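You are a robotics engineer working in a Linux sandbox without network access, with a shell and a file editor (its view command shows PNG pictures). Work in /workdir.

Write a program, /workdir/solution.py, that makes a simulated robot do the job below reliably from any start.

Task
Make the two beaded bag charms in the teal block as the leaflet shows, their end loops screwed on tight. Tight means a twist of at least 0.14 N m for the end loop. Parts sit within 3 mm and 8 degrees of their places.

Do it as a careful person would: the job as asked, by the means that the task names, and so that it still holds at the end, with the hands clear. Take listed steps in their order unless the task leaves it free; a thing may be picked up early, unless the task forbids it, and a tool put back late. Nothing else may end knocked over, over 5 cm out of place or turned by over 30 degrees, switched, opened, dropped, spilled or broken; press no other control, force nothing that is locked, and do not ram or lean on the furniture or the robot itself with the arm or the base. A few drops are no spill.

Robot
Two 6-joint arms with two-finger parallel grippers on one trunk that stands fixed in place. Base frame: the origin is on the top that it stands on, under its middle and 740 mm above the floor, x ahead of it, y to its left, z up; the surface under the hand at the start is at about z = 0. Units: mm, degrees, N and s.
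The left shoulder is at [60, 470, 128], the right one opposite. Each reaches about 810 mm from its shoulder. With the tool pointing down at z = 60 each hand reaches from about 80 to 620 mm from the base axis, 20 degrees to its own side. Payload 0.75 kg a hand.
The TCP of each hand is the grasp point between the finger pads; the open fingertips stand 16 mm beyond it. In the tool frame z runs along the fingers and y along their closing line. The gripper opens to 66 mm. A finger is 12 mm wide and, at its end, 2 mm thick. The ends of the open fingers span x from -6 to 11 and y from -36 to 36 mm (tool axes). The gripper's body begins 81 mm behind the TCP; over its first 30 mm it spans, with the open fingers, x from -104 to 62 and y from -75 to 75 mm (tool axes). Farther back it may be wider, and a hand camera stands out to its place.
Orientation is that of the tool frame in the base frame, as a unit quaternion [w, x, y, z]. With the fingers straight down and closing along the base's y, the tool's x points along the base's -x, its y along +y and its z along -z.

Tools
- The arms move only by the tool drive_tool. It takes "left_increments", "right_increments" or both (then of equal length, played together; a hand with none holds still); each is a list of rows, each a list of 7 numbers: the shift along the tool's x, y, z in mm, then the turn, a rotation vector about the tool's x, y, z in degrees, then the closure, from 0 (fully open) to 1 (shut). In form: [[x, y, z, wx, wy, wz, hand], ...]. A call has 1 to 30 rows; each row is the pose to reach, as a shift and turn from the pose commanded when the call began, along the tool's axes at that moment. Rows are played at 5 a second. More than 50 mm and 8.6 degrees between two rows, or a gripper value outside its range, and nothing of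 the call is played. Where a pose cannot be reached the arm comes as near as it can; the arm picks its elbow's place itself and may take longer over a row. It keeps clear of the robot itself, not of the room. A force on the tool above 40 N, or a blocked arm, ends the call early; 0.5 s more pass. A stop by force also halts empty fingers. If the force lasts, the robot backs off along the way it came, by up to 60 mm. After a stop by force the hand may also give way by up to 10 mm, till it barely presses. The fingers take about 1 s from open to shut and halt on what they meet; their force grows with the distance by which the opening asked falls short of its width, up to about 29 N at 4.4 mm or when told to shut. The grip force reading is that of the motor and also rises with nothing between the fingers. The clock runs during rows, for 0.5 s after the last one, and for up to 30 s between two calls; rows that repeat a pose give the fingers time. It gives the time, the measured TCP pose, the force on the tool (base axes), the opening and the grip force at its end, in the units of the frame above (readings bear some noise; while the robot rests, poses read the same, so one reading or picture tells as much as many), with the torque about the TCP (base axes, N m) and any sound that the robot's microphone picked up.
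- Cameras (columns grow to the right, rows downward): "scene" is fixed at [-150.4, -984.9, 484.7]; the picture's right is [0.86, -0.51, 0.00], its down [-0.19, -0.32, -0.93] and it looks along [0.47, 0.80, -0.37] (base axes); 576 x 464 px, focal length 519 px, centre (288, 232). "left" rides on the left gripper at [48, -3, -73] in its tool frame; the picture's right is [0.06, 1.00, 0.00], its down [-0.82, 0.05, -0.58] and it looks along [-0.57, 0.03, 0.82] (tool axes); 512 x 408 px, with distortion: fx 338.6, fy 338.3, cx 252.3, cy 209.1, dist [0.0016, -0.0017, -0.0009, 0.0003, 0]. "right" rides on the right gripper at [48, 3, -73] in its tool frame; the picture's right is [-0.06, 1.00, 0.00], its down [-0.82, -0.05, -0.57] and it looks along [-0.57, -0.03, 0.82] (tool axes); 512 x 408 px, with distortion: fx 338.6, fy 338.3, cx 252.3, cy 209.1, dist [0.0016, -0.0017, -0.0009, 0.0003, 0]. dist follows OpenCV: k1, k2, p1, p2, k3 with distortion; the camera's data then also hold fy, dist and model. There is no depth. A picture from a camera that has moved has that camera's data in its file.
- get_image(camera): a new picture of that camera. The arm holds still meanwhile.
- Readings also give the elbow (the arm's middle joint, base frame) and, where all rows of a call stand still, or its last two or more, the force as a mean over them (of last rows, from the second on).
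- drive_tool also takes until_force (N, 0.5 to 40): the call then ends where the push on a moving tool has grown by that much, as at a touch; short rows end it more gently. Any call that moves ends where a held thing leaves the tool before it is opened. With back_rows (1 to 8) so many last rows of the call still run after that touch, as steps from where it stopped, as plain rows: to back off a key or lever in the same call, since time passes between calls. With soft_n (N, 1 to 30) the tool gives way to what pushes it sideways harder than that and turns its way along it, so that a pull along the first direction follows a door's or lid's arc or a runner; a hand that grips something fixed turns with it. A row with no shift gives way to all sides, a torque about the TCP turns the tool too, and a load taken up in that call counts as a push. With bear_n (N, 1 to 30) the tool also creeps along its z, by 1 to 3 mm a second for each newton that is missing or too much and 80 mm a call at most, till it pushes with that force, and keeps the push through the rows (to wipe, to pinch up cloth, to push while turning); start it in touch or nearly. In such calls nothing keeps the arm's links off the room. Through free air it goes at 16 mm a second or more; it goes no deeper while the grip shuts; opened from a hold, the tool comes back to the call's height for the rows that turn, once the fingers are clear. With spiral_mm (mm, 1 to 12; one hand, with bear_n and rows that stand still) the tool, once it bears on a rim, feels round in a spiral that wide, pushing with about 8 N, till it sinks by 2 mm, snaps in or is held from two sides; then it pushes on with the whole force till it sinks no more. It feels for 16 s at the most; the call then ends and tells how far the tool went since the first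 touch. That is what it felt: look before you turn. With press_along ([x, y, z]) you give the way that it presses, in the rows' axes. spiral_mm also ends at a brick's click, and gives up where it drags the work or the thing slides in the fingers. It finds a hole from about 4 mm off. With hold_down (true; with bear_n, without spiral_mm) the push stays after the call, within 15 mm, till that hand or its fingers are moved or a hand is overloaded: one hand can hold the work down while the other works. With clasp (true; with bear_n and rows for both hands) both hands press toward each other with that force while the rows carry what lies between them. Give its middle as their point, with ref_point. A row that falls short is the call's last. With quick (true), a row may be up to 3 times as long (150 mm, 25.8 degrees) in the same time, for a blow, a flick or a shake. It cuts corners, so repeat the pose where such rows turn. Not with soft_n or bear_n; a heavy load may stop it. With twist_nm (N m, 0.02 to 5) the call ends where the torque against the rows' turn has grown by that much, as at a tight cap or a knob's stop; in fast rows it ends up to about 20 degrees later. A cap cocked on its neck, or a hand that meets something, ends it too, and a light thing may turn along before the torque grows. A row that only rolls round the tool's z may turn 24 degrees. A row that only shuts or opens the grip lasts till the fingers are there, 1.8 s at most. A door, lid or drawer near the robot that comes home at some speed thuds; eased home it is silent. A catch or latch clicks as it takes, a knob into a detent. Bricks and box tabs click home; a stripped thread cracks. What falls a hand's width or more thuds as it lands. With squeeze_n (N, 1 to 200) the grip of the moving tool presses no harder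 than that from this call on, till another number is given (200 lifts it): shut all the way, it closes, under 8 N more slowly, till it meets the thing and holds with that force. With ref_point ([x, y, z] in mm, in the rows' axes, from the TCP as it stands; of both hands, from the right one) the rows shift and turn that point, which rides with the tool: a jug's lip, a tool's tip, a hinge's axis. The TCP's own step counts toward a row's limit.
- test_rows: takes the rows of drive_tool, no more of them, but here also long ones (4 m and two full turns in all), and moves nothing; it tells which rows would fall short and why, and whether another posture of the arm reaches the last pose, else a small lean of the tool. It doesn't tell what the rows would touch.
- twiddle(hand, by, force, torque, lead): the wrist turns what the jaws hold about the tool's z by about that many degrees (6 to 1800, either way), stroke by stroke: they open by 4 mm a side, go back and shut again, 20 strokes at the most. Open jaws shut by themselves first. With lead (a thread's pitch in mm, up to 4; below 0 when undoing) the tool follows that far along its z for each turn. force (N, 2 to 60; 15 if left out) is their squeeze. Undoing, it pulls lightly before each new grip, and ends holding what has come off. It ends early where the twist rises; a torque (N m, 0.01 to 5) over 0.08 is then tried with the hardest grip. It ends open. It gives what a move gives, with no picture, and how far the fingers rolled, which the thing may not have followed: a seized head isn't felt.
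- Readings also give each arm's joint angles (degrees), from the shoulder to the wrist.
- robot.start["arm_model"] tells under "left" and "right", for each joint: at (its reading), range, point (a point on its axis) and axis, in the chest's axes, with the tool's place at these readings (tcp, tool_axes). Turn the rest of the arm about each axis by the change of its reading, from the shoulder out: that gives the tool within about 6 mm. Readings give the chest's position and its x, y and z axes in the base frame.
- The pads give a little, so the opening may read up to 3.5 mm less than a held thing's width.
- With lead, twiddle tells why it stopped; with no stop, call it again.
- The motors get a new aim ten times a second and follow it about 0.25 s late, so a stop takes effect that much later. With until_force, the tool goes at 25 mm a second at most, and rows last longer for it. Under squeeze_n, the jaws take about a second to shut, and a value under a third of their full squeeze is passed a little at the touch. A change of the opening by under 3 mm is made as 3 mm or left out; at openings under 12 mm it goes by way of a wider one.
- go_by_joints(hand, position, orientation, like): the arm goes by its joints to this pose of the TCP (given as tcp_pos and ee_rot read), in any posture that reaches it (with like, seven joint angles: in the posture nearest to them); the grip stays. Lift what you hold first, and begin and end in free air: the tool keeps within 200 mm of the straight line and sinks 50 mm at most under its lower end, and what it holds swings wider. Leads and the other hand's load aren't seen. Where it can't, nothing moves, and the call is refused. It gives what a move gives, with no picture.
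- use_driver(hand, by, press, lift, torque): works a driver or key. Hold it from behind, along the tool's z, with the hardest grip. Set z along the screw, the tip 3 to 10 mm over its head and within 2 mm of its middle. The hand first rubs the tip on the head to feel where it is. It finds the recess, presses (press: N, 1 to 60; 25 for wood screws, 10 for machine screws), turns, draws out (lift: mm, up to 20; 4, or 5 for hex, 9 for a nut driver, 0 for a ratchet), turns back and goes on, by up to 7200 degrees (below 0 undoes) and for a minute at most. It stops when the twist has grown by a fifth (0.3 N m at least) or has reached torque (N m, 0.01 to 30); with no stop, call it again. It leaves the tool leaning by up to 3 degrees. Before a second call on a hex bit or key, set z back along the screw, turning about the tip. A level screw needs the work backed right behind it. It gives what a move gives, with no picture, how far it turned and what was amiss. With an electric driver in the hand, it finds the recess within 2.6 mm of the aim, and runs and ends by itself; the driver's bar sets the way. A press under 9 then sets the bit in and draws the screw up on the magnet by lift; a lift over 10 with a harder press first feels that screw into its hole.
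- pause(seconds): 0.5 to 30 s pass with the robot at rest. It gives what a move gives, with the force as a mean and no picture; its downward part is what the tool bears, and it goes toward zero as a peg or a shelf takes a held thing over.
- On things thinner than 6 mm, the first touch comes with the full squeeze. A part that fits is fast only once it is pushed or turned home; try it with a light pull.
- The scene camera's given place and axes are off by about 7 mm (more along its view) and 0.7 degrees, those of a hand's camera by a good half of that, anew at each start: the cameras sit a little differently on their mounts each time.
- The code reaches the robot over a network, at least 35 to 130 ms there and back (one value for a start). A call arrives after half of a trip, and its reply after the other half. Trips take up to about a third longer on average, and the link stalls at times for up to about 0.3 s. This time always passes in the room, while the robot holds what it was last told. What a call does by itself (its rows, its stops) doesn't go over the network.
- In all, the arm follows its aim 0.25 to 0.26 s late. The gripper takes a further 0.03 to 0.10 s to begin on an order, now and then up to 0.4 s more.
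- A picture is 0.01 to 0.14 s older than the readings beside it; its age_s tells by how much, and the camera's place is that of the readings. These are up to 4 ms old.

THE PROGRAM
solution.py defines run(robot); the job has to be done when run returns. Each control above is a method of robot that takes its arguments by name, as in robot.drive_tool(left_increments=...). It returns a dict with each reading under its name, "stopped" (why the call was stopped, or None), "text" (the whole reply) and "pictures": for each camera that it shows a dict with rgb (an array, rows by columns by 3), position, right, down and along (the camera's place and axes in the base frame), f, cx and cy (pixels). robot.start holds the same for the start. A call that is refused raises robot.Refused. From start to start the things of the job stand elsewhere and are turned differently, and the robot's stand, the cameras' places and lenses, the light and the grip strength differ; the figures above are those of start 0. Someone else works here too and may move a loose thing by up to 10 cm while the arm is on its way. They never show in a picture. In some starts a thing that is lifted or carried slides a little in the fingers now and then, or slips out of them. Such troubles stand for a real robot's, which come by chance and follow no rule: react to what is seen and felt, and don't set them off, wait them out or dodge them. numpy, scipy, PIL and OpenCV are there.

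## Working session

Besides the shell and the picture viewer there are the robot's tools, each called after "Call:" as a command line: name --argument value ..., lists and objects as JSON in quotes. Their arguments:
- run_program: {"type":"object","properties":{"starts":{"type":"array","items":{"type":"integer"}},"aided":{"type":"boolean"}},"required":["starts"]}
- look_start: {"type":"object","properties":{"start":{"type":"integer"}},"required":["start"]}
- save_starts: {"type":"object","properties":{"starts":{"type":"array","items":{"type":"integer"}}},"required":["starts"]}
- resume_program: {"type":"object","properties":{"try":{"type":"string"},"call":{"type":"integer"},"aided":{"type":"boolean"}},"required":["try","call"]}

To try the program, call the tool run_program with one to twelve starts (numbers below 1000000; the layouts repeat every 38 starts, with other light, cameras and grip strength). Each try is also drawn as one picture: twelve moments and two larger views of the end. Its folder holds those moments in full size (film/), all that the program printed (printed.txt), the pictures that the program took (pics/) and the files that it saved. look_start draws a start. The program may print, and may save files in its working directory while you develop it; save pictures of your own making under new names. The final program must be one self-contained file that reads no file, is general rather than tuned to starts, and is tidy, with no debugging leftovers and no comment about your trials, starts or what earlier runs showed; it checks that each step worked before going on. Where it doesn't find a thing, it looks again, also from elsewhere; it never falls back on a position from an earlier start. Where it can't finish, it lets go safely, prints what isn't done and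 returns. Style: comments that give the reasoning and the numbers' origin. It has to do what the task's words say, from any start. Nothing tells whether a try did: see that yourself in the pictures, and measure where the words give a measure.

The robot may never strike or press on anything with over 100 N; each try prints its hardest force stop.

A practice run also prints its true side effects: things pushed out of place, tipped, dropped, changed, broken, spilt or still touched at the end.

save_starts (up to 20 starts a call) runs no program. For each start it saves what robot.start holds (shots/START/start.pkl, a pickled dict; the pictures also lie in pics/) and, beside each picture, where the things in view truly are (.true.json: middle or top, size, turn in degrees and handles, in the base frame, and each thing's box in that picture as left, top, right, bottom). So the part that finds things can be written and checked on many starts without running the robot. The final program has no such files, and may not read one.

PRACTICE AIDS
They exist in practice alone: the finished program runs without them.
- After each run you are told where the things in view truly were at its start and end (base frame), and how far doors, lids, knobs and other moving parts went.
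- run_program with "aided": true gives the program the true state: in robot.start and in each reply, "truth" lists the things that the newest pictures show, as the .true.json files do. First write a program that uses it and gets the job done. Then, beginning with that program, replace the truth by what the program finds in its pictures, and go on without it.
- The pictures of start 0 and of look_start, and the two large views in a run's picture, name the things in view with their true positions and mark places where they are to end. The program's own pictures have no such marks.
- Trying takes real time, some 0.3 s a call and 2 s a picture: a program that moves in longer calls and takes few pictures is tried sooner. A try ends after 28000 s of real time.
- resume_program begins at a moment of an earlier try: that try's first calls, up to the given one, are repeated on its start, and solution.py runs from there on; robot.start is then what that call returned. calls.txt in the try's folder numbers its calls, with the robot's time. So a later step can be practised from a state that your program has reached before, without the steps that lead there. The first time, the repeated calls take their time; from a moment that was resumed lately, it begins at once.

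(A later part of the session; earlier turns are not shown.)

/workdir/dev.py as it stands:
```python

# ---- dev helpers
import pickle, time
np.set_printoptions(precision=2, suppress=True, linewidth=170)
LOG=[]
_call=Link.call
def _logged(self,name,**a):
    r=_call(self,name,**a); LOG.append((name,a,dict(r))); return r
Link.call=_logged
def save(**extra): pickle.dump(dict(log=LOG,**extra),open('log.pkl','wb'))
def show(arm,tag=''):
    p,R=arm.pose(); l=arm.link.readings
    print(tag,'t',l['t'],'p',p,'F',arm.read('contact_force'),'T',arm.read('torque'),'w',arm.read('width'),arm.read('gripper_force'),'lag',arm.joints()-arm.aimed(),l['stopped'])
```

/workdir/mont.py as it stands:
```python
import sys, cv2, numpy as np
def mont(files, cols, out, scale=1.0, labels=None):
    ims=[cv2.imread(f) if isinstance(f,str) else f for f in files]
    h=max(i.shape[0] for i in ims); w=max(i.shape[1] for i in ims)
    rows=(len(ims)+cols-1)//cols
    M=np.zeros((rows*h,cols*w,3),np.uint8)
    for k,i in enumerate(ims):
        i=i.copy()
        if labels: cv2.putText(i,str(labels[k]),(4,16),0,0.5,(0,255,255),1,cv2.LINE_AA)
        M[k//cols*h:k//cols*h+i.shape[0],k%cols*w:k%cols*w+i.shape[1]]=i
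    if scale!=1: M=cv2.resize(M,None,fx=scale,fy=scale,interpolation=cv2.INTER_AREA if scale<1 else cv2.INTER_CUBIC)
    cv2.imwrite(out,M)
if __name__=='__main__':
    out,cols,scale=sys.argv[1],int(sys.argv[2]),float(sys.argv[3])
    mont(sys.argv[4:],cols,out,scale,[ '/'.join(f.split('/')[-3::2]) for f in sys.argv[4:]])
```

View /workdir/tmp/m.png

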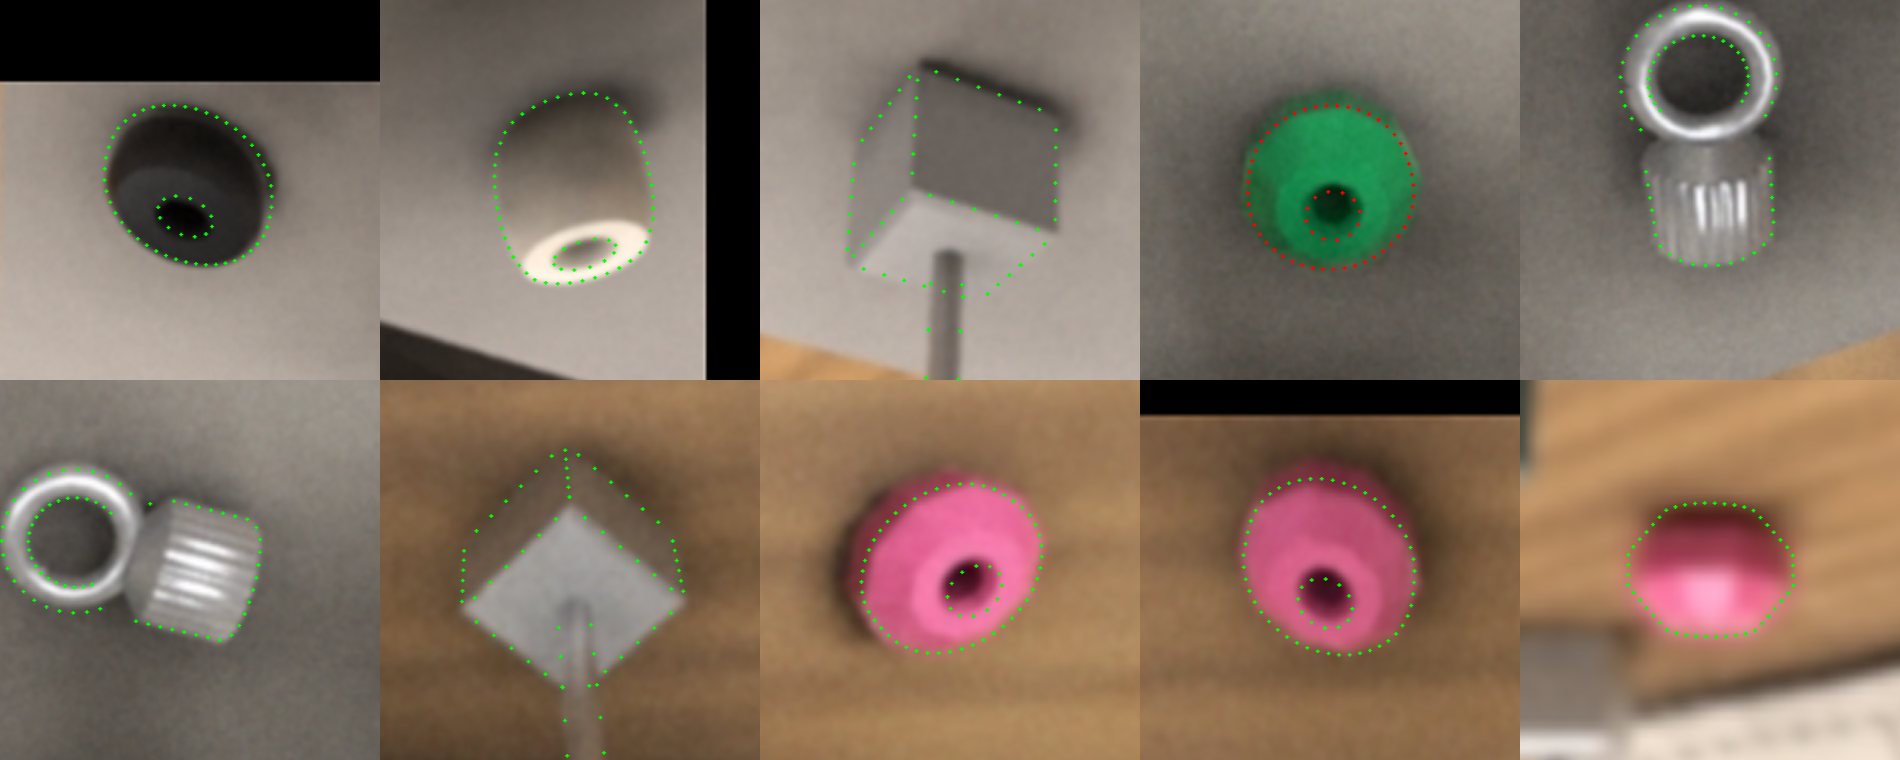

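```bash
cd /workdir && ls -la && wc -l src/*.py dev.py e3.py off.py
```

```text
total 124
drwxr-xr-x  8 agent agent  4096 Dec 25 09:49 .
drwxr-xr-x 22 root  root   4096 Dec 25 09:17 ..
-rw-r--r--  1 agent agent  1498 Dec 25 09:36 a1.py
-rw-r--r--  1 agent agent  2952 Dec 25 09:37 a2.py
-rw-r--r--  1 agent agent   982 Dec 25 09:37 a3.py
-rw-r--r--  1 agent agent   722 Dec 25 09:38 a4.py
-rw-r--r--  1 agent agent   949 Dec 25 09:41 a5.py
-rw-r--r--  1 agent agent  2459 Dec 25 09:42 a6.py
-rw-r--r--  1 agent agent  1074 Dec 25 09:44 a7.py
-rw-r--r--  1 agent agent  2027 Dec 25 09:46 a8.py
-rw-r--r--  1 agent agent  3838 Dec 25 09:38 ana.py
-rw-r--r--  1 agent agent   553 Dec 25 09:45 dev.py
-rw-r--r--  1 agent agent  1012 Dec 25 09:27 e1.py
-rw-r--r--  1 agent agent  1016 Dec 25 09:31 e2.py
-rw-r--r--  1 agent agent  3748 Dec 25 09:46 e3.py
-rw-r--r--  1 agent agent  2399 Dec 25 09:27 lib0.py
-rw-r--r--  1 agent agent   827 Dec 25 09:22 mont.py
-rw-r--r--  1 agent agent  1961 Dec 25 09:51 off.py
drwxr-xr-x  2 agent agent  4096 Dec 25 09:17 pics
drwxr-xr-x  7 agent agent  4096 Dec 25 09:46 runs
drwxr-xr-x 42 agent agent  4096 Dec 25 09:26 shots
-rw-r--r--  1 agent agent 23769 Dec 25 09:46 solution.py
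drwxr-xr-x  2 agent agent  4096 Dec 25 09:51 src
drwxr-xr-x  3 agent agent  4096 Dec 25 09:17 start0
drwxr-xr-x  2 agent agent  4096 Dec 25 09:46 tmp
  104 src/a_base.py
  193 src/b_view.py
  163 src/c_arm.py
  156 src/d_parts.py
   13 dev.py
   62 e3.py
   29 off.py
  720 total
```

```bash
cd /workdir && cat src/a_base.py src/b_view.py
```

```text
import itertools

import cv2
import numpy as np
from scipy import ndimage
from scipy.optimize import least_squares

# ---------------------------------------------------------------- geometry

X, Y, Z = np.eye(3)


def turn(vector):
    """Rotation matrix of a rotation vector in degrees."""
    return cv2.Rodrigues(np.radians(np.asarray(vector, float)))[0]


def turn_of(R):
    """Rotation vector in degrees of a rotation matrix (exact for tiny turns too)."""
    skew = np.array([R[2, 1] - R[1, 2], R[0, 2] - R[2, 0], R[1, 0] - R[0, 1]]) / 2
    sin, cos = np.linalg.norm(skew), (np.trace(R) - 1) / 2
    if cos < -0.9:
        return np.degrees(cv2.Rodrigues(R)[0].ravel())
    return np.degrees(skew * (np.arctan2(sin, cos) / sin if sin > 1e-9 else 1))


def unit(v):
    return v / np.maximum(np.linalg.norm(v, axis=-1, keepdims=True), 1e-9)


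def norm(v):
    return float(np.linalg.norm(v))


def wrap(angle, period=360):
    return (angle + period / 2) % period - period / 2


def bearing(v):
    return float(np.degrees(np.arctan2(v[1], v[0])))


def heading(angle):
    return turn(Z * angle)[:, 0]


def at_height(p, z):
    return np.array([p[0], p[1], z], float)


def facing(yaw, lean=0.0):
    """Tool axes with the fingers down and the hand camera looking toward `yaw`.

    A positive lean swings the fingertips toward `yaw`, which lowers the camera.
    """
    return turn(Z * yaw) @ turn(-Y * lean) @ np.diag([-1.0, 1.0, -1.0])


# -------------------------------------------------------------- kinematics

# Link lengths and joint ranges are those of robot.start["arm_model"], turned
# back to zero angles. The left arm reads its three roll joints mirrored.
SHOULDER = {"left": np.array([60.0, 470, 128]), "right": np.array([60.0, -470, 128])}
MIRROR = {"left": np.array([-1, 1, 1, -1, 1, -1]), "right": np.ones(6)}
AXES = np.array([Z, Y, Y, Z, Y, Z])
LINKS = np.array([[0, 0, 0], [0, 0, 0], [59.55, 0, 300], [0, 0, 0], [0, 0, 300], [0, 0, 0]])
HAND_LENGTH = 199.8
# Kept inside the true ranges, and clear of the stretched elbow and the straight
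# wrist, where small steps of the tool need large steps of the joints.
LOWEST = np.array([-170, -95, 24, -150, 14, -168])
HIGHEST = np.array([170, 66, 168, 150, 122, 168])


def forward(side, q):
    """TCP place, tool axes, and the joints' places and axes for the angles q."""
    p, R, places, axes = SHOULDER[side], np.eye(3), [], []
    for link, axis, angle in zip(LINKS, AXES, q):
        p = p + R @ link
        places.append(p)
        axes.append(R @ axis)
        R = R @ turn(axis * angle)
    return p + R[:, 2] * HAND_LENGTH, R, np.array(places), np.array(axes)


def jacobian(side, q):
    """Shift (mm) and turn (degrees) of the TCP for a degree of each joint."""
    p, _, places, axes = forward(side, q)
    return np.vstack([np.radians(np.cross(axes, p - places)).T, axes.T])


def inverse(side, p, R):
    """Joint angles with the elbow up; a pose too far away gives the stretched arm."""
    wrist = p - R[:, 2] * HAND_LENGTH - SHOULDER[side]
    upper, fore, far = norm(LINKS[2]), norm(LINKS[4]), norm(wrist)
    slope = np.arctan2(norm(wrist[:2]), wrist[2])

    def corner(a, b):
        return np.arccos(np.clip((a * a + far * far - b * b) / (2 * a * far), -1, 1))

    shoulder = np.degrees(slope - corner(upper, fore) - np.arctan2(LINKS[2][0], LINKS[2][2]))
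    forearm = np.degrees(slope + corner(fore, upper))
    W = (turn(Z * bearing(wrist)) @ turn(Y * forearm)).T @ R
    return np.array([bearing(wrist), shoulder, forearm - shoulder, bearing(W[:2, 2]),
                     np.degrees(np.arccos(np.clip(W[2, 2], -1, 1))), bearing([-W[2, 0], W[2, 1]])])


# ---------------------------------------------------------------- pictures

def sample(image, points):
    points = np.asarray(points, np.float32)
    flat = points.reshape(-1, points.shape[-2], 2)
    values = cv2.remap(image, flat[..., 0], flat[..., 1], cv2.INTER_LINEAR, borderMode=cv2.BORDER_REPLICATE)
    return values.reshape(points.shape[:-1] + image.shape[2:])


class View:
    """An undistorted picture, with the place and axes of the camera that took it."""

    def __init__(self, picture, q=None):
        self.focal = np.array([picture["f"], picture.get("fy", picture["f"])])
        self.centre = np.array([picture["cx"], picture["cy"]])
        K = np.diag([*self.focal, 1.0])
        K[:2, 2] = self.centre
        self.size = np.array(picture["rgb"].shape[1::-1])
        maps = cv2.initUndistortRectifyMap(K, np.array(picture.get("dist", np.zeros(5))), None, K,
                                           tuple(self.size), cv2.CV_32FC2)[0]
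        self.rgb = cv2.GaussianBlur(sample(picture["rgb"].astype(np.float32), maps), (0, 0), 0.6)
        self.place = np.array(picture["position"], float)
        u, _, vt = np.linalg.svd(np.column_stack([picture[k] for k in ("right", "down", "along")]))
        self.axes = u @ vt
        self.q = q

    def project(self, points, pose=None):
        place, axes = pose or (self.place, self.axes)
        local = (np.asarray(points, float) - place) @ axes
        return self.centre + self.focal * local[..., :2] / np.maximum(local[..., 2:], 1.0)

    def ray(self, pixels):
        flat = (np.asarray(pixels, float) - self.centre) / self.focal
        return np.concatenate([flat, np.ones_like(flat[..., :1])], -1) @ self.axes.T

    def on_level(self, pixels, z):
        """Where the pixels' rays meet the level plane at height z."""
        ray = self.ray(pixels)
        return self.place + ray * (z - self.place[2]) / np.minimum(ray[..., 2:], -0.02)

    def scale(self, point):
        """Pixels per millimetre at a point."""
        return self.focal[0] / max((point - self.place) @ self.axes[:, 2], 1.0)

    def shows(self, pixels, margin=3):
        return np.all((pixels >= margin) & (pixels < self.size - margin), axis=-1)

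    def moved(self, x):
        """The camera's pose after a shift x[:3] and a turn x[3:] in its own axes."""
        return self.place + self.axes @ x[:3], self.axes @ turn(x[3:6])

    def profiles(self, pixels, normals, offsets):
        """Colours along each normal, averaged a little along the edge."""
        along = normals[:, ::-1] * [1, -1]
        return np.mean([sample(self.rgb, (pixels + k * along)[:, None] + offsets[:, None] * normals[:, None])
                        for k in (-1.2, 0, 1.2)], axis=0)


def peak(score, offsets):
    """Place (between the samples) and height of each row's greatest score."""
    rows, i = np.arange(len(score)), np.clip(score.argmax(1), 1, score.shape[1] - 2)
    before, top, after = score[rows, i - 1], score[rows, i], score[rows, i + 1]
    shift = np.clip(0.5 * (before - after) / np.minimum(before - 2 * top + after, -1e-6), -1, 1)
    inner = (top >= before) & (top >= after)
    return offsets[i] + shift * (offsets[1] - offsets[0]), np.where(inner, top, 0)


def robust_fit(residuals, x, prior, noise, rounds=4):
    """Gauss-Newton fit that discounts outliers; prior(x) is in units of its own spread.

    Gives the parameters and the information that the residuals alone hold on them.
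    """
    steps = np.eye(len(x)) * 1e-3
    for _ in range(rounds):
        r, s = residuals(x) / noise, prior(x)
        J = np.column_stack([residuals(x + d) / noise - r for d in steps]) * 1e3
        S = np.column_stack([prior(x + d) - s for d in steps]) * 1e3
        weighted = J.T / (1 + (r / 2) ** 2)
        x = x - np.linalg.solve(weighted @ J + S.T @ S, weighted @ r + S.T @ s)
    return x, weighted @ J


# --------------------------------------------------------------- the block

# Measured from many hand-camera views, with the beads' known places as the scale.
BLOCK_HALF = np.array([35.0, 75.0])
BLOCK_TOP = 24.0
SOCKET_HALF = 10.5
SOCKET_Y = {"left": 42.0, "right": -42.0}


def rectangle(centre, half, spacing):
    """Points round a level rectangle at the block's top, and their outward normals."""
    points, normals = [], []
    for axis, sign in itertools.product((0, 1), (1, -1)):
        length = half[1 - axis] - 2
        for t in np.linspace(-length, length, int(2 * length / spacing) + 1):
            normal = np.eye(3)[axis] * sign
            points.append(at_height(centre, BLOCK_TOP) + normal * half[axis] + np.eye(3)[1 - axis] * t)
            normals.append(normal)
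    return np.array(points), np.array(normals)


def tealness(rgb):
    return np.clip(((rgb[..., 1] + rgb[..., 2]) / 2 - rgb[..., 0]) / (rgb[..., 1] + 8) / 0.15, 0, 1)


def rough_block(view):
    """Middle and yaw of the teal patch that has the block's size, or None."""
    r, g, b = np.moveaxis(view.rgb, -1, 0)
    teal = (tealness(view.rgb) > 0.6) & (np.abs(g - b) < 0.3 * g) & (g > 35)
    labels, count = ndimage.label(ndimage.binary_opening(teal, iterations=2))
    for i in np.argsort(-np.bincount(labels.ravel())[1:])[:3] + 1:
        patch = labels == i
        patch &= g > 0.6 * np.median(g[patch])          # the top without the darker sides
        pixels = np.argwhere(patch)[:, ::-1]
        middle, size, angle = cv2.minAreaRect(view.on_level(pixels, BLOCK_TOP)[:, :2].astype(np.float32))
        if view.shows(pixels).all() and np.all(np.abs(np.sort(size) / (2 * BLOCK_HALF) - 1) < 0.22):
            return np.array([*middle, wrap(angle + (90 if size[0] > size[1] else 0), 180)])
    return None


def block_points(block, local):
    return np.asarray(local, float) @ turn(Z * block[2]).T + at_height(block, 0)


def fit_block(view, block, empty, reaches, slack):
    """Move the view's camera until the block's top edges match the picture.

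    `empty` names the sockets without a bar, `reaches` are the search widths in
    pixels, and `slack` tells how far the camera may be off (mm, degrees). Gives
    the information on the camera's pose, or None if too few edges agree.
    """
    outlines = [rectangle((0, 0), BLOCK_HALF, 3.0)]
    for name in empty:
        points, normals = rectangle((0, SOCKET_Y[name]), (SOCKET_HALF, SOCKET_HALF), 2.0)
        outlines.append((points, -normals))
    points = block_points(block, np.vstack([o[0] for o in outlines]))
    outward = np.vstack([o[1] for o in outlines]) @ turn(Z * block[2]).T
    middle = (at_height(block, BLOCK_TOP) - view.place) @ view.axes

    def prior(x):
        return x / np.repeat(slack, 3)

    x = np.zeros(6)
    for reach in reaches:
        pose = view.moved(x)
        pixels = view.project(points, pose)
        normals = unit(view.project(points + np.cross(outward, Z), pose) - pixels)[:, ::-1] * [1, -1]
        normals *= np.sign(np.sum((view.project(points + outward, pose) - pixels) * normals, 1))[:, None]
        offsets = np.arange(-reach - 2.5, reach + 2.6, 0.5)
        colours = view.profiles(pixels, normals, offsets)
        # Leaving the teal top, green and blue drop: onto the wood, a side, or into a socket.
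        drop = (colours[:, 3:-7] - colours[:, 7:-3]) @ [-0.3, 0.4, 1.0]
        shift, strength = peak(drop * tealness(colours[:, :-10]), offsets[5:-5])
        good = (strength > 6) & view.shows(pixels)
        if good.sum() < 25:
            return None
        edges = (pixels + shift[:, None] * normals)[good]

        def residuals(x):
            return np.sum((view.project(points[good], view.moved(x)) - edges) * normals[good], 1)

        x, information = robust_fit(residuals, x, prior, max(0.3, reach / 8))
    agree = np.sum(np.abs(residuals(x)) < 0.8)
    if agree < 25 or agree < 0.55 * good.sum():
        return None
    view.place, view.axes = view.moved(x)
    return information


# ----------------------------------------------------------- the fingertips

# The end of a finger's pad runs from x = -1.6 to 8.9 mm at z = 16 mm (tool axes):
# both fingers' corners triangulated, and averaged over many camera mountings.
TIP_Z, TIP_NEAR, TIP_FAR = 16.0, 8.9, -1.6
PAD_X = (TIP_NEAR + TIP_FAR) / 2


def see_fingertips(views):
    """Innermost column and top row of each open finger, from views with changing backgrounds."""
    grey = np.percentile([v.rgb.max(2) for v in views], 75, axis=0).astype(np.float32)
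    fine, found = 4, []
    for columns, inward in ((slice(80, 200), 1), (slice(320, 440), -1)):
        window = cv2.resize(grey[90:215, columns], None, fx=fine, fy=fine)
        dark = window < np.mean(np.percentile(window, [4, 60]))
        labels = ndimage.label(ndimage.binary_opening(dark))[0]
        rows, cols = np.nonzero(labels == np.bincount(labels[labels > 0]).argmax())
        inner = cols.max() + 1 if inward > 0 else cols.min()
        found += [columns.start + inner / fine - 0.5, 90 + rows.min() / fine - 0.5]
    return np.array(found)
```

```bash
cd /workdir && cat src/c_arm.py src/d_parts.py
```

```text
# ---------------------------------------------------------------- the arms

OPENING = 66.0
# How far friction holds each joint behind its command, in degrees; measured by
# moving the tool to and fro in steps of a millimetre.
FRICTION = np.array([0.15, 0.6, 0.5, 0.22, 0.22, 0.3])


def from_quaternion(quaternion):
    w, vector = quaternion[0], np.array(quaternion[1:], float)
    return turn(unit(vector) * 2 * np.degrees(np.arctan2(norm(vector), w)))


def to_quaternion(R):
    vector = turn_of(R)
    half = np.radians(norm(vector)) / 2
    return [float(v) for v in (np.cos(half), *(unit(vector) * np.sin(half)))]


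class Link:
    """The robot, with its newest readings."""

    def __init__(self, robot):
        self.robot, self.readings = robot, robot.start

    def call(self, name, **arguments):
        reply = getattr(self.robot, name)(**arguments)
        if "left_tcp_pos" in reply:
            self.readings = reply
        return reply


class Arm:
    """One arm in true coordinates: its readings plus the calibrated joint offsets."""

    def __init__(self, link, side):
        self.link, self.side = link, side
        self.offsets = np.zeros(6)
        self.closure = 0.0
        self.aim = self.read_pose()                 # the commanded pose, in the readings' terms
        view = View(link.robot.start["pictures"][side])
        p, R = self.aim
        self.given_mount = R.T @ (view.place - p), R.T @ view.axes
        self.mount = self.given_mount

    def read(self, name):
        return self.link.readings[f"{self.side}_{name}"]

    def read_pose(self):
        return np.array(self.read("tcp_pos"), float), from_quaternion(self.read("ee_rot"))

    def joints(self):
        """The read joint angles; the read pose gives them more finely than their own readings."""
        q = np.delete(self.read("joint angles"), 2) * MIRROR[self.side]
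        p, R = self.read_pose()
        for _ in range(2):
            now, axes = forward(self.side, q)[:2]
            weights = np.repeat([1, 2.0], 3)
            J = jacobian(self.side, q) * weights[:, None]
            q = q + np.linalg.solve(J.T @ J + 0.5 * np.eye(6), J.T @ (np.r_[p - now, turn_of(R @ axes.T)] * weights))
        return q

    def pose(self):
        return forward(self.side, self.joints() + self.offsets)[:2]

    def solve(self, p, R):
        """The joint readings at which the tool truly has this pose."""
        return inverse(self.side, p, R) - self.offsets

    def look(self):
        view = View(self.link.call("get_image", camera=self.side)["pictures"][self.side], self.joints())
        self.locate(view)
        return view

    def locate(self, view):
        view.tool = p, R = forward(self.side, view.q + self.offsets)[:2]
        view.place, view.axes = p + R @ self.mount[0], R @ self.mount[1]

    def play(self, path, hold=1, **options):
        """Command a list of joint vectors, one a row; gives the last reply."""
        poses = [forward(self.side, q)[:2] for q in path]
        poses += poses[-1:] * hold
        while poses:
            p, R = self.aim
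            rows = []
            for place, axes in poses[:30]:
                rotation = turn_of(R.T @ axes)
                if rows and norm(rotation) > 150:       # a rotation vector flips at half a turn
                    break
                rows.append([*map(float, R.T @ (place - p)), *map(float, rotation), self.closure])
            reply = self.link.call("drive_tool", **{f"{self.side}_increments": rows}, **options)
            self.aim, poses = poses[len(rows) - 1], poses[len(rows):]
            if reply["stopped"]:
                break
        return reply

    def aimed(self):
        return inverse(self.side, *self.aim)

    def glide(self, goal, step=40.0, **options):
        """Go to the joint vector `goal`, all joints in proportion."""
        start = self.aimed()
        probes = [forward(self.side, q)[:2] for q in np.linspace(start, goal, 13)]
        rows = 12 * max(max(norm(b[0] - a[0]) / step, norm(turn_of(a[1].T @ b[1])) / 8.0)
                        for a, b in zip(probes, probes[1:]))
        return self.play(np.linspace(start, goal, int(rows) + 2)[1:], **options)

    def line(self, p, R, step=25.0, **options):
        """Go straight to a true pose, each joint commanded past it by its friction."""
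        start, axes = self.pose()
        swing = turn_of(R @ axes.T)
        rows = int(max(norm(p - start) / step, norm(swing) / 6.5)) + 1
        path, before, lead = [], self.joints(), np.zeros(6)
        for t in np.arange(1, rows + 1) / rows:
            q = self.solve(start + t * (p - start), turn(t * swing) @ axes)
            lead = np.clip(lead + 8 * (q - before), -FRICTION, FRICTION)
            path.append(q + lead)
            before = q
        return self.play(path, **options)

    def set_opening(self, width, **options):
        self.closure = float(np.clip(1 - width / OPENING, 0, 1))
        return self.play([self.aimed()], **options)


# ------------------------------------------------------------- calibration

def calibrate(arms, sightings, fingertips, block):
    """Joint offsets and camera mounts of both arms, and the block's place, all at once.

    A sighting is (arm, view, the camera's pose relative to the block, the
    information on that pose). The fingertips tie each camera to its fingers.
    """
    # Spreads of joint offsets, mount shift and mount turn, from the task's figures.
    spread = np.array([1.5, 1.5, 1.5, 3, 3, 3, 3.5, 3.5, 3.5, 0.4, 0.4, 0.4])

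    def unpack(x):
        for arm, own in zip(arms, x[3:].reshape(-1, 12)):
            arm.offsets = own[:6]
            arm.mount = arm.given_mount[0] + own[6:9], arm.given_mount[1] @ turn(own[9:])

    # A picture is trusted no more than the arm repeats a pose: 0.4 mm and 0.12 degrees.
    repeat = np.diag(np.repeat([0.4, 0.12], 3) ** 2)
    weights = [np.linalg.cholesky(np.linalg.inv(np.linalg.inv(s[3] + 1e-4 * np.eye(6)) + repeat)).T
               for s in sightings]

    def residuals(x):
        unpack(x)
        parts = [(x[3:].reshape(-1, 12) / spread).ravel()]
        for (arm, view, (place, axes), _), weight in zip(sightings, weights):
            arm.locate(view)
            place, axes = block_points(x[:3], place), turn(Z * x[2]) @ axes
            parts.append(weight @ np.r_[axes.T @ (view.place - place), turn_of(axes.T @ view.axes)])
        for arm, (view, seen, width) in zip(arms, fingertips):
            corners = [[tip, side * width / 2, TIP_Z] for side in (-1, 1) for tip in (TIP_FAR, TIP_NEAR)]
            parts.append((view.project(corners, arm.mount)[range(4), [0, 1, 0, 1]] - seen) / 0.4)
        return np.concatenate(parts)

    fit = least_squares(residuals, np.r_[block, np.zeros(12 * len(arms))], loss="soft_l1", f_scale=2)
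    residuals(fit.x)
    return fit.x[:3], fit


# --------------------------------------------------------------- the parts

def revolve(profile, count=48):
    """Points on a solid of revolution, from (radius, height) pairs."""
    angles = np.linspace(0, 2 * np.pi, count, endpoint=False)
    return np.array([[r * np.cos(a), r * np.sin(a), z] for r, z in profile for a in angles])


def ring_of(count):
    angles = np.linspace(0, 2 * np.pi, count, endpoint=False)
    return np.column_stack([np.cos(angles), np.sin(angles), 0 * angles])


def rim(solid, eye, count):
    """Outline of a convex solid seen from `eye`: points on it and outward directions."""
    sight = unit(solid.mean(0) - eye)
    across = unit(np.cross(sight, np.eye(3)[np.argmin(np.abs(sight))]))
    plane = np.array([across, np.cross(sight, across)])
    depth = (solid - eye) @ sight
    flat = (solid - eye) @ plane.T / depth[:, None]
    hull = cv2.convexHull((1000 * flat).astype(np.float32), returnPoints=False).ravel()
    hull = np.append(hull, hull[0])
    run = np.r_[0, np.cumsum(np.linalg.norm(np.diff(flat[hull], axis=0), axis=1))]

    def along(values, shift):
        at = (np.arange(count) + shift) / count * run[-1] % run[-1]
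        return np.column_stack([np.interp(at, run, column) for column in values[hull].T])

    outward = unit(along(flat, 0.4) - along(flat, -0.4))[:, ::-1] * [1, -1]
    return along(solid, 0), outward @ plane


class Bead:
    """A bead; its own z runs along the hole, from its middle."""
    HOLE = 3.4

    def __init__(self, profile):
        self.width, self.height = 2 * max(r for r, _ in profile), 2 * max(z for _, z in profile)
        self.solid = revolve(profile + [(r, -z) for r, z in profile])
        self.radius = self.width / 2

    def edges(self, eye):
        points, outward = rim(self.solid, eye, 48)
        if abs(eye[2]) < 0.35 * norm(eye):
            return points, outward
        hole = ring_of(12)
        return np.vstack([points, hole * self.HOLE + Z * np.sign(eye[2]) * self.height / 2]), np.vstack([outward, -hole])


class Bar:
    """A charm bar; its own z runs up the rod, from the middle of the square foot."""
    width, height, radius = 20.0, 18.0, 14.2
    ROD, TIP = 2.0, 90.0
    solid = np.array(list(itertools.product((-10, 10), (-10, 10), (-9, 9))), float)

    def edges(self, eye):
        half, points, outward = np.array([10, 10, 9.0]), [], []
        for a, b in itertools.combinations(range(3), 2):
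            for sa, sb in itertools.product((1, -1), repeat=2):
                if sa * eye[a] > half[a] or sb * eye[b] > half[b]:
                    corner = np.eye(3)[a] * sa + np.eye(3)[b] * sb
                    direction = np.eye(3)[3 - a - b]
                    normal = unit(np.cross(direction, corner * half - eye))
                    for t in np.linspace(-0.75, 0.75, 6):
                        points.append((corner + t * direction) * half)
                        outward.append(normal * np.sign(normal @ corner))
        side = unit(np.cross(Z, eye))
        for z, sign in itertools.product(np.linspace(14, self.TIP - 3, 12), (1, -1)):
            points.append(Z * z + sign * side * self.ROD)
            outward.append(sign * side)
        return np.array(points), np.array(outward)


class Loop:
    """An end loop; its own z runs from the middle of the barrel to the ring, which lies in x-z."""
    width, height, radius = 16.0, 14.0, 9.5
    RING_Z, RING, WIRE = 15.5, 7.8, 1.7
    barrel = revolve([(7.2, -7), (8, -6), (8, 6), (7.2, 7)])
    circle = ring_of(32)[:, [0, 2, 1]]
    solid = np.vstack([barrel, circle * (RING + WIRE) + Z * RING_Z])

    def edges(self, eye):
        points, outward = rim(self.barrel, eye, 36)
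        centre = Z * self.RING_Z
        # The barrel's outline counts only where the ring is not in front of it.
        hit = eye + (points - eye) * (eye[1] / (eye[1] - points[:, 1] + 1e-6))[:, None]
        free = (np.linalg.norm(hit - centre, axis=1) > self.RING + self.WIRE + 1) & (
            (points[:, 2] < 5) | (np.abs(points[:, 1]) > 3) | (eye[2] < 0))
        wire = centre + self.circle * self.RING
        normal = unit(np.cross(np.cross(Y, self.circle), wire - eye))
        shown = wire[:, 2] > 10
        return (np.vstack([points[free], (wire + normal * self.WIRE)[shown], (wire - normal * self.WIRE)[shown]]),
                np.vstack([outward[free], normal[shown], -normal[shown]]))


# Half profiles (radius, height above the middle), measured in close pictures.
ROUND = Bead([(np.sqrt(121 - z * z), z) for z in (0, 2, 4, 6, 7.6, 9)])
FLAT = Bead([(10.5, 0), (10.3, 2), (9.6, 3.5), (8.4, 4.5)])
LONG = Bead([(8.5, 0), (8.3, 4), (7.7, 7.5), (6.6, 10)])
FACETED = Bead([(10.8, 0), (10.8, 2), (6.2, 7.5)])
BAR, LOOP = Bar(), Loop()
SHAPES = {"red": ROUND, "blue": ROUND, "gold": FLAT, "black": FLAT, "white": LONG, "yellow": LONG,
          "pink": FACETED, "green": FACETED, "bar": BAR, "loop": LOOP}


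class Part:
    """A thing of some kind, with the place and axes of its shape."""

    def __init__(self, kind, place, axes):
        self.kind, self.shape = kind, SHAPES[kind]
        self.place, self.axes = np.array(place, float), axes
        self.match = 0.0

    def edges(self, view):
        points, outward = self.shape.edges((view.place - self.place) @ self.axes)
        return points @ self.axes.T, outward @ self.axes.T

    def fit(self, view, reaches, spread, frame=np.eye(3), hidden=None):
        """Move the part until its edges lie on the picture's.

        `spread` tells how far it may shift (mm) and turn (degrees) along the axes
        of `frame`; hidden(pixels) tells which edges cannot be seen. Sets and gives
        the share of the edges that found their match.
        """
        place, axes, x = self.place, self.axes, np.zeros(6)
        for reach in reaches:
            self.place, self.axes = place + frame @ x[:3], turn(frame @ x[3:]) @ axes
            points, outward = self.edges(view)
            pixels = view.project(self.place + points)
            normals = unit(view.project(self.place + points + 0.2 * outward) - pixels)
            seen = view.shows(pixels) & (True if hidden is None else ~hidden(pixels))
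            offsets = np.arange(-reach - 1.5, reach + 1.6, 0.5)
            colours = view.profiles(pixels, normals, offsets)
            step = np.linalg.norm(colours[:, 4:] - colours[:, :-4], axis=2) / (colours[:, 2:-2].mean(2) + 40)
            shift, strength = peak(step * np.exp(-0.25 * (offsets[2:-2] / reach) ** 2), offsets[2:-2])
            good = seen & (strength > 0.06)
            if good.sum() < 8:
                self.match = 0.0
                return 0.0
            edges, own = (pixels + shift[:, None] * normals)[good], points[good] @ self.axes

            def residuals(x):
                moved = place + frame @ x[:3] + own @ (turn(frame @ x[3:]) @ axes).T
                return np.sum((view.project(moved) - edges) * normals[good], 1)

            x, _ = robust_fit(residuals, x, lambda x: x / spread, max(0.5, reach / 5), rounds=3)
        self.place, self.axes = place + frame @ x[:3], turn(frame @ x[3:]) @ axes
        self.match = float(np.sum(np.abs(residuals(x)) < 1.0) / max(seen.sum(), 0.5 * len(seen)))
        return self.match


def lying(yaw):
    """Axes of a part whose own z lies level, toward `yaw`, with its own y up."""
    return np.column_stack([np.cross(Z, heading(yaw)), Z, heading(yaw)])
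```

```bash
cd /workdir && cat dev.py e3.py off.py mont.py; ls runs* tries* 2>/dev/null
```

```text
# ---- dev helpers
import pickle, time
np.set_printoptions(precision=2, suppress=True, linewidth=170)
LOG=[]
_call=Link.call
def _logged(self,name,**a):
    r=_call(self,name,**a); LOG.append((name,a,dict(r))); return r
Link.call=_logged
def save(**extra): pickle.dump(dict(log=LOG,**extra),open('log.pkl','wb'))
def show(arm,tag=''):
    p,R=arm.pose(); l=arm.link.readings
    print(tag,'t',l['t'],'p',p,'F',arm.read('contact_force'),'T',arm.read('torque'),'w',arm.read('width'),arm.read('gripper_force'),'lag',arm.joints()-arm.aimed(),l['stopped'])
def reachable(q): return np.all(q>LOWEST) and np.all(q<HIGHEST)
def aim_cam(arm,target,yaw,lean,dist,row=110):
    R=facing(yaw,lean); C=R@arm.mount[1]; ray=unit(C@np.array([0,(row-209)/338,1]))
    return target-ray*dist-R@arm.mount[0],R
def park(arm):
    s=np.sign(SHOULDER[arm.side][1]); arm.glide(arm.solve(np.array([270,s*400,310.]),facing(-s*20)))
def setup(link):
    arms=[Arm(link,'left'),Arm(link,'right')]
    for a in arms:
        p,R=a.pose(); a.line(at_height(p,300),R); park(a)
    S=[];FT=[]
    for arm in arms:
        s=np.sign(SHOULDER[arm.side][1]); vs=[]
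        arm.glide(arm.solve(*aim_cam(arm,np.array([260,-90,24.]),-s*30,0,340)),hold=2); v=arm.look(); vs.append(v); b=rough_block(v); print('rough',b)
        for k,(yaw,lean,dist) in enumerate([(None,0,0),(-80,0,330),(-60,15,300),(0,-10,250),(40,0,320),(-10,5,230)]):
            if yaw is not None:
                q=arm.solve(*aim_cam(arm,at_height(b,24),s*yaw,lean,dist)); print(q,reachable(q))
                if not reachable(q): continue
                arm.glide(q,hold=2); v=arm.look(); vs.append(v)
            bb=rough_block(v)
            if bb is None: bb=b
            inf=fit_block(v,bb,['left','right'],(20,12,8,4,2,2),(15,5)); print(bb,inf is not None)
            if inf is not None:
                Rz=turn(Z*bb[2]); S.append((arm,v,(Rz.T@(v.place-at_height(bb,0)),Rz.T@v.axes),inf))
        FT.append((vs[0],see_fingertips(vs),arm.read('width')))
        park(arm)
    b,fit=calibrate(arms,S,FT,b); print(b,fit.x[3:].reshape(2,12),fit.fun[24:])
    return arms,b
def run(robot):
    link=Link(robot); arms,b=setup(link); L,Rr=arms
    arm=Rr; rng=np.random.default_rng(1)
    s=block_points(b,[0,-42,130]); R=facing(30)
    arm.glide(arm.solve(s+Z*60,R))
    for k in range(6):
        goal=s+np.r_[rng.uniform(-8,8,2),0]
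        arm.line(goal+Z*30,R); print('up',arm.pose()[0]-goal-Z*30)
        for i in range(4):
            arm.line(goal,R,step=10); print(k,i,arm.pose()[0]-goal,arm.joints()-arm.solve(goal,R),arm.joints()-arm.aimed())
    for i in range(2):
        r=link.call('get_image',camera='right')['pictures']['right']; p,Rm=arm.read_pose(); print('cam',Rm.T@(r['position']-p),p); link.call('pause',seconds=0.5)
    print(link.call('test_rows',right_increments=[[0,0,0,0,0,0,0],[0,0,10,0,0,0,0]])['text'])
    # touch the table
    g=np.array([200,-320,40.]); R=facing(0)
    arm.line(at_height(s,200),R); arm.glide(arm.solve(at_height(g,200),R)); arm.line(g,R); show(arm,'above')
    r=arm.line(at_height(g,0),R,step=4,until_force=5); show(arm,'touch'); print(r['text'])
    for i in range(2): link.call('drive_tool',right_increments=[[0,0,0,0,0,0,0]]*2); show(arm,'still')
    link.call('drive_tool',right_increments=[[0,0,-20,0,0,0,0]]*2); show(arm,'up20')
    p,Rm=forward('right',arm.solve(at_height(g,120),R))[:2]
    r=link.call('go_by_joints',hand='right',position=p.tolist(),orientation=to_quaternion(Rm)); arm.aim=p,Rm; show(arm,'gbj'); print(r['text'][:200])
    # side views of the bar
    park(arm); arm=L
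    for z,lean,d,row in [(85,35,110,110),(20,35,110,110)]:
        q=arm.solve(*aim_cam(arm,np.array([219,107,z]),-66,lean,d,row)); print(q)
        if z>50: arm.glide(arm.solve(np.array([170,200,220.]),facing(-66,lean)))
        p,R=aim_cam(arm,np.array([219,107,z]),-66,lean,d+(0 if z>50 else 25),row); p=p-heading(-66)*15; print(p)
        arm.line(p,R,hold=2); arm.look()
    arm.line(at_height(p,230),R)
    # the left hand, seen by the right camera
    for yaw in (0,-90):
        L.glide(L.solve(np.array([230,110,230.]),facing(yaw)))
        Rr.glide(Rr.solve(*aim_cam(Rr,np.array([230,110,290.]),75,55,300,200)),hold=2); Rr.look(); show(L); show(Rr)
    save(cal=[(a.offsets,a.mount) for a in arms],block=b)
import glob,pickle,time,json,sys
for f in sorted(glob.glob('/workdir/src/[a-y]*.py')): exec(open(f).read())
np.set_printoptions(precision=2,suppress=True,linewidth=170)
from mont import mont
def load(run,start):
    D=pickle.load(open(f'runs/{run}/log.pkl','rb'))
    class Rb: pass
    Rb.start=pickle.load(open(f'shots/{start}/start.pkl','rb'))
    link=Link(Rb); arms={s:Arm(link,s) for s in('left','right')}
    for a,(o,m) in zip(arms.values(),D['cal']): a.offsets,a.mount=o,m
    V=[]
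    for i,(n,k,r) in enumerate(D['log']):
        if 'left_tcp_pos' in r: link.readings=r
        if n=='get_image' and k['camera']!='scene':
            a=arms[k['camera']]; v=View(r['pictures'][a.side],a.joints()); a.locate(v); v.side=a.side; v.r=link.readings; v.truth=r.get('truth'); v.i=i; v.poses={s:b.pose() for s,b in arms.items()}; V.append(v)
    return D,arms,V
def bgr(v): return np.clip(v.rgb[...,::-1],0,255).astype(np.uint8).copy()
def ortho(v,o,a,b,ra,rb,k,grid=20,gamma=1):
    g=np.meshgrid(np.arange(*ra,1/k),np.arange(*rb,1/k)); P=o+g[0][...,None]*a+g[1][...,None]*b
    im=(255*(np.clip(sample(v.rgb,v.project(P))[...,::-1],0,255)/255)**gamma).astype(np.uint8).copy()
    for t in range(ra[0],ra[1],grid): x=int((t-ra[0])*k); cv2.line(im,(x,0),(x,12 if grid<10 else 9999),(0,255,0),1); cv2.putText(im,str(t),(x+2,22),0,0.4,(0,0,255))
    for t in range(rb[0],rb[1],grid): y=int((t-rb[0])*k); cv2.line(im,(0,y),(12 if grid<10 else 9999,y),(0,255,0),1); cv2.putText(im,str(t),(14,y+4),0,0.4,(0,0,255))
    return im
def crop(v,part,half=22,size=300,draw=True):
    c=v.project(part.place); k=size/2/(half*v.scale(part.place))
    M=np.array([[k,0,size/2-k*c[0]],[0,k,size/2-k*c[1]]]); im=cv2.warpAffine(bgr(v),M,(size,size),flags=cv2.INTER_CUBIC)
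    if draw:
        for u in (v.project(part.place+part.edges(v)[0])-c)*k+size/2: cv2.circle(im,(int(u[0]*4),int(u[1]*4)),5,(0,255,0) if part.kind!='green' else (0,0,255),-1,cv2.LINE_AA,2)
    return im
import sys, cv2, numpy as np
def mont(files, cols, out, scale=1.0, labels=None):
    ims=[cv2.imread(f) if isinstance(f,str) else f for f in files]
    h=max(i.shape[0] for i in ims); w=max(i.shape[1] for i in ims)
    rows=(len(ims)+cols-1)//cols
    M=np.zeros((rows*h,cols*w,3),np.uint8)
    for k,i in enumerate(ims):
        i=i.copy()
        if labels: cv2.putText(i,str(labels[k]),(4,16),0,0.5,(0,255,255),1,cv2.LINE_AA)
        M[k//cols*h:k//cols*h+i.shape[0],k%cols*w:k%cols*w+i.shape[1]]=i
    if scale!=1: M=cv2.resize(M,None,fx=scale,fy=scale,interpolation=cv2.INTER_AREA if scale<1 else cv2.INTER_CUBIC)
    cv2.imwrite(out,M)
if __name__=='__main__':
    out,cols,scale=sys.argv[1],int(sys.argv[2]),float(sys.argv[3])
    mont(sys.argv[4:],cols,out,scale,[ '/'.join(f.split('/')[-3::2]) for f in sys.argv[4:]])
runs:
002_start1
004_start0
005_start0
006_start0
007_start0
```

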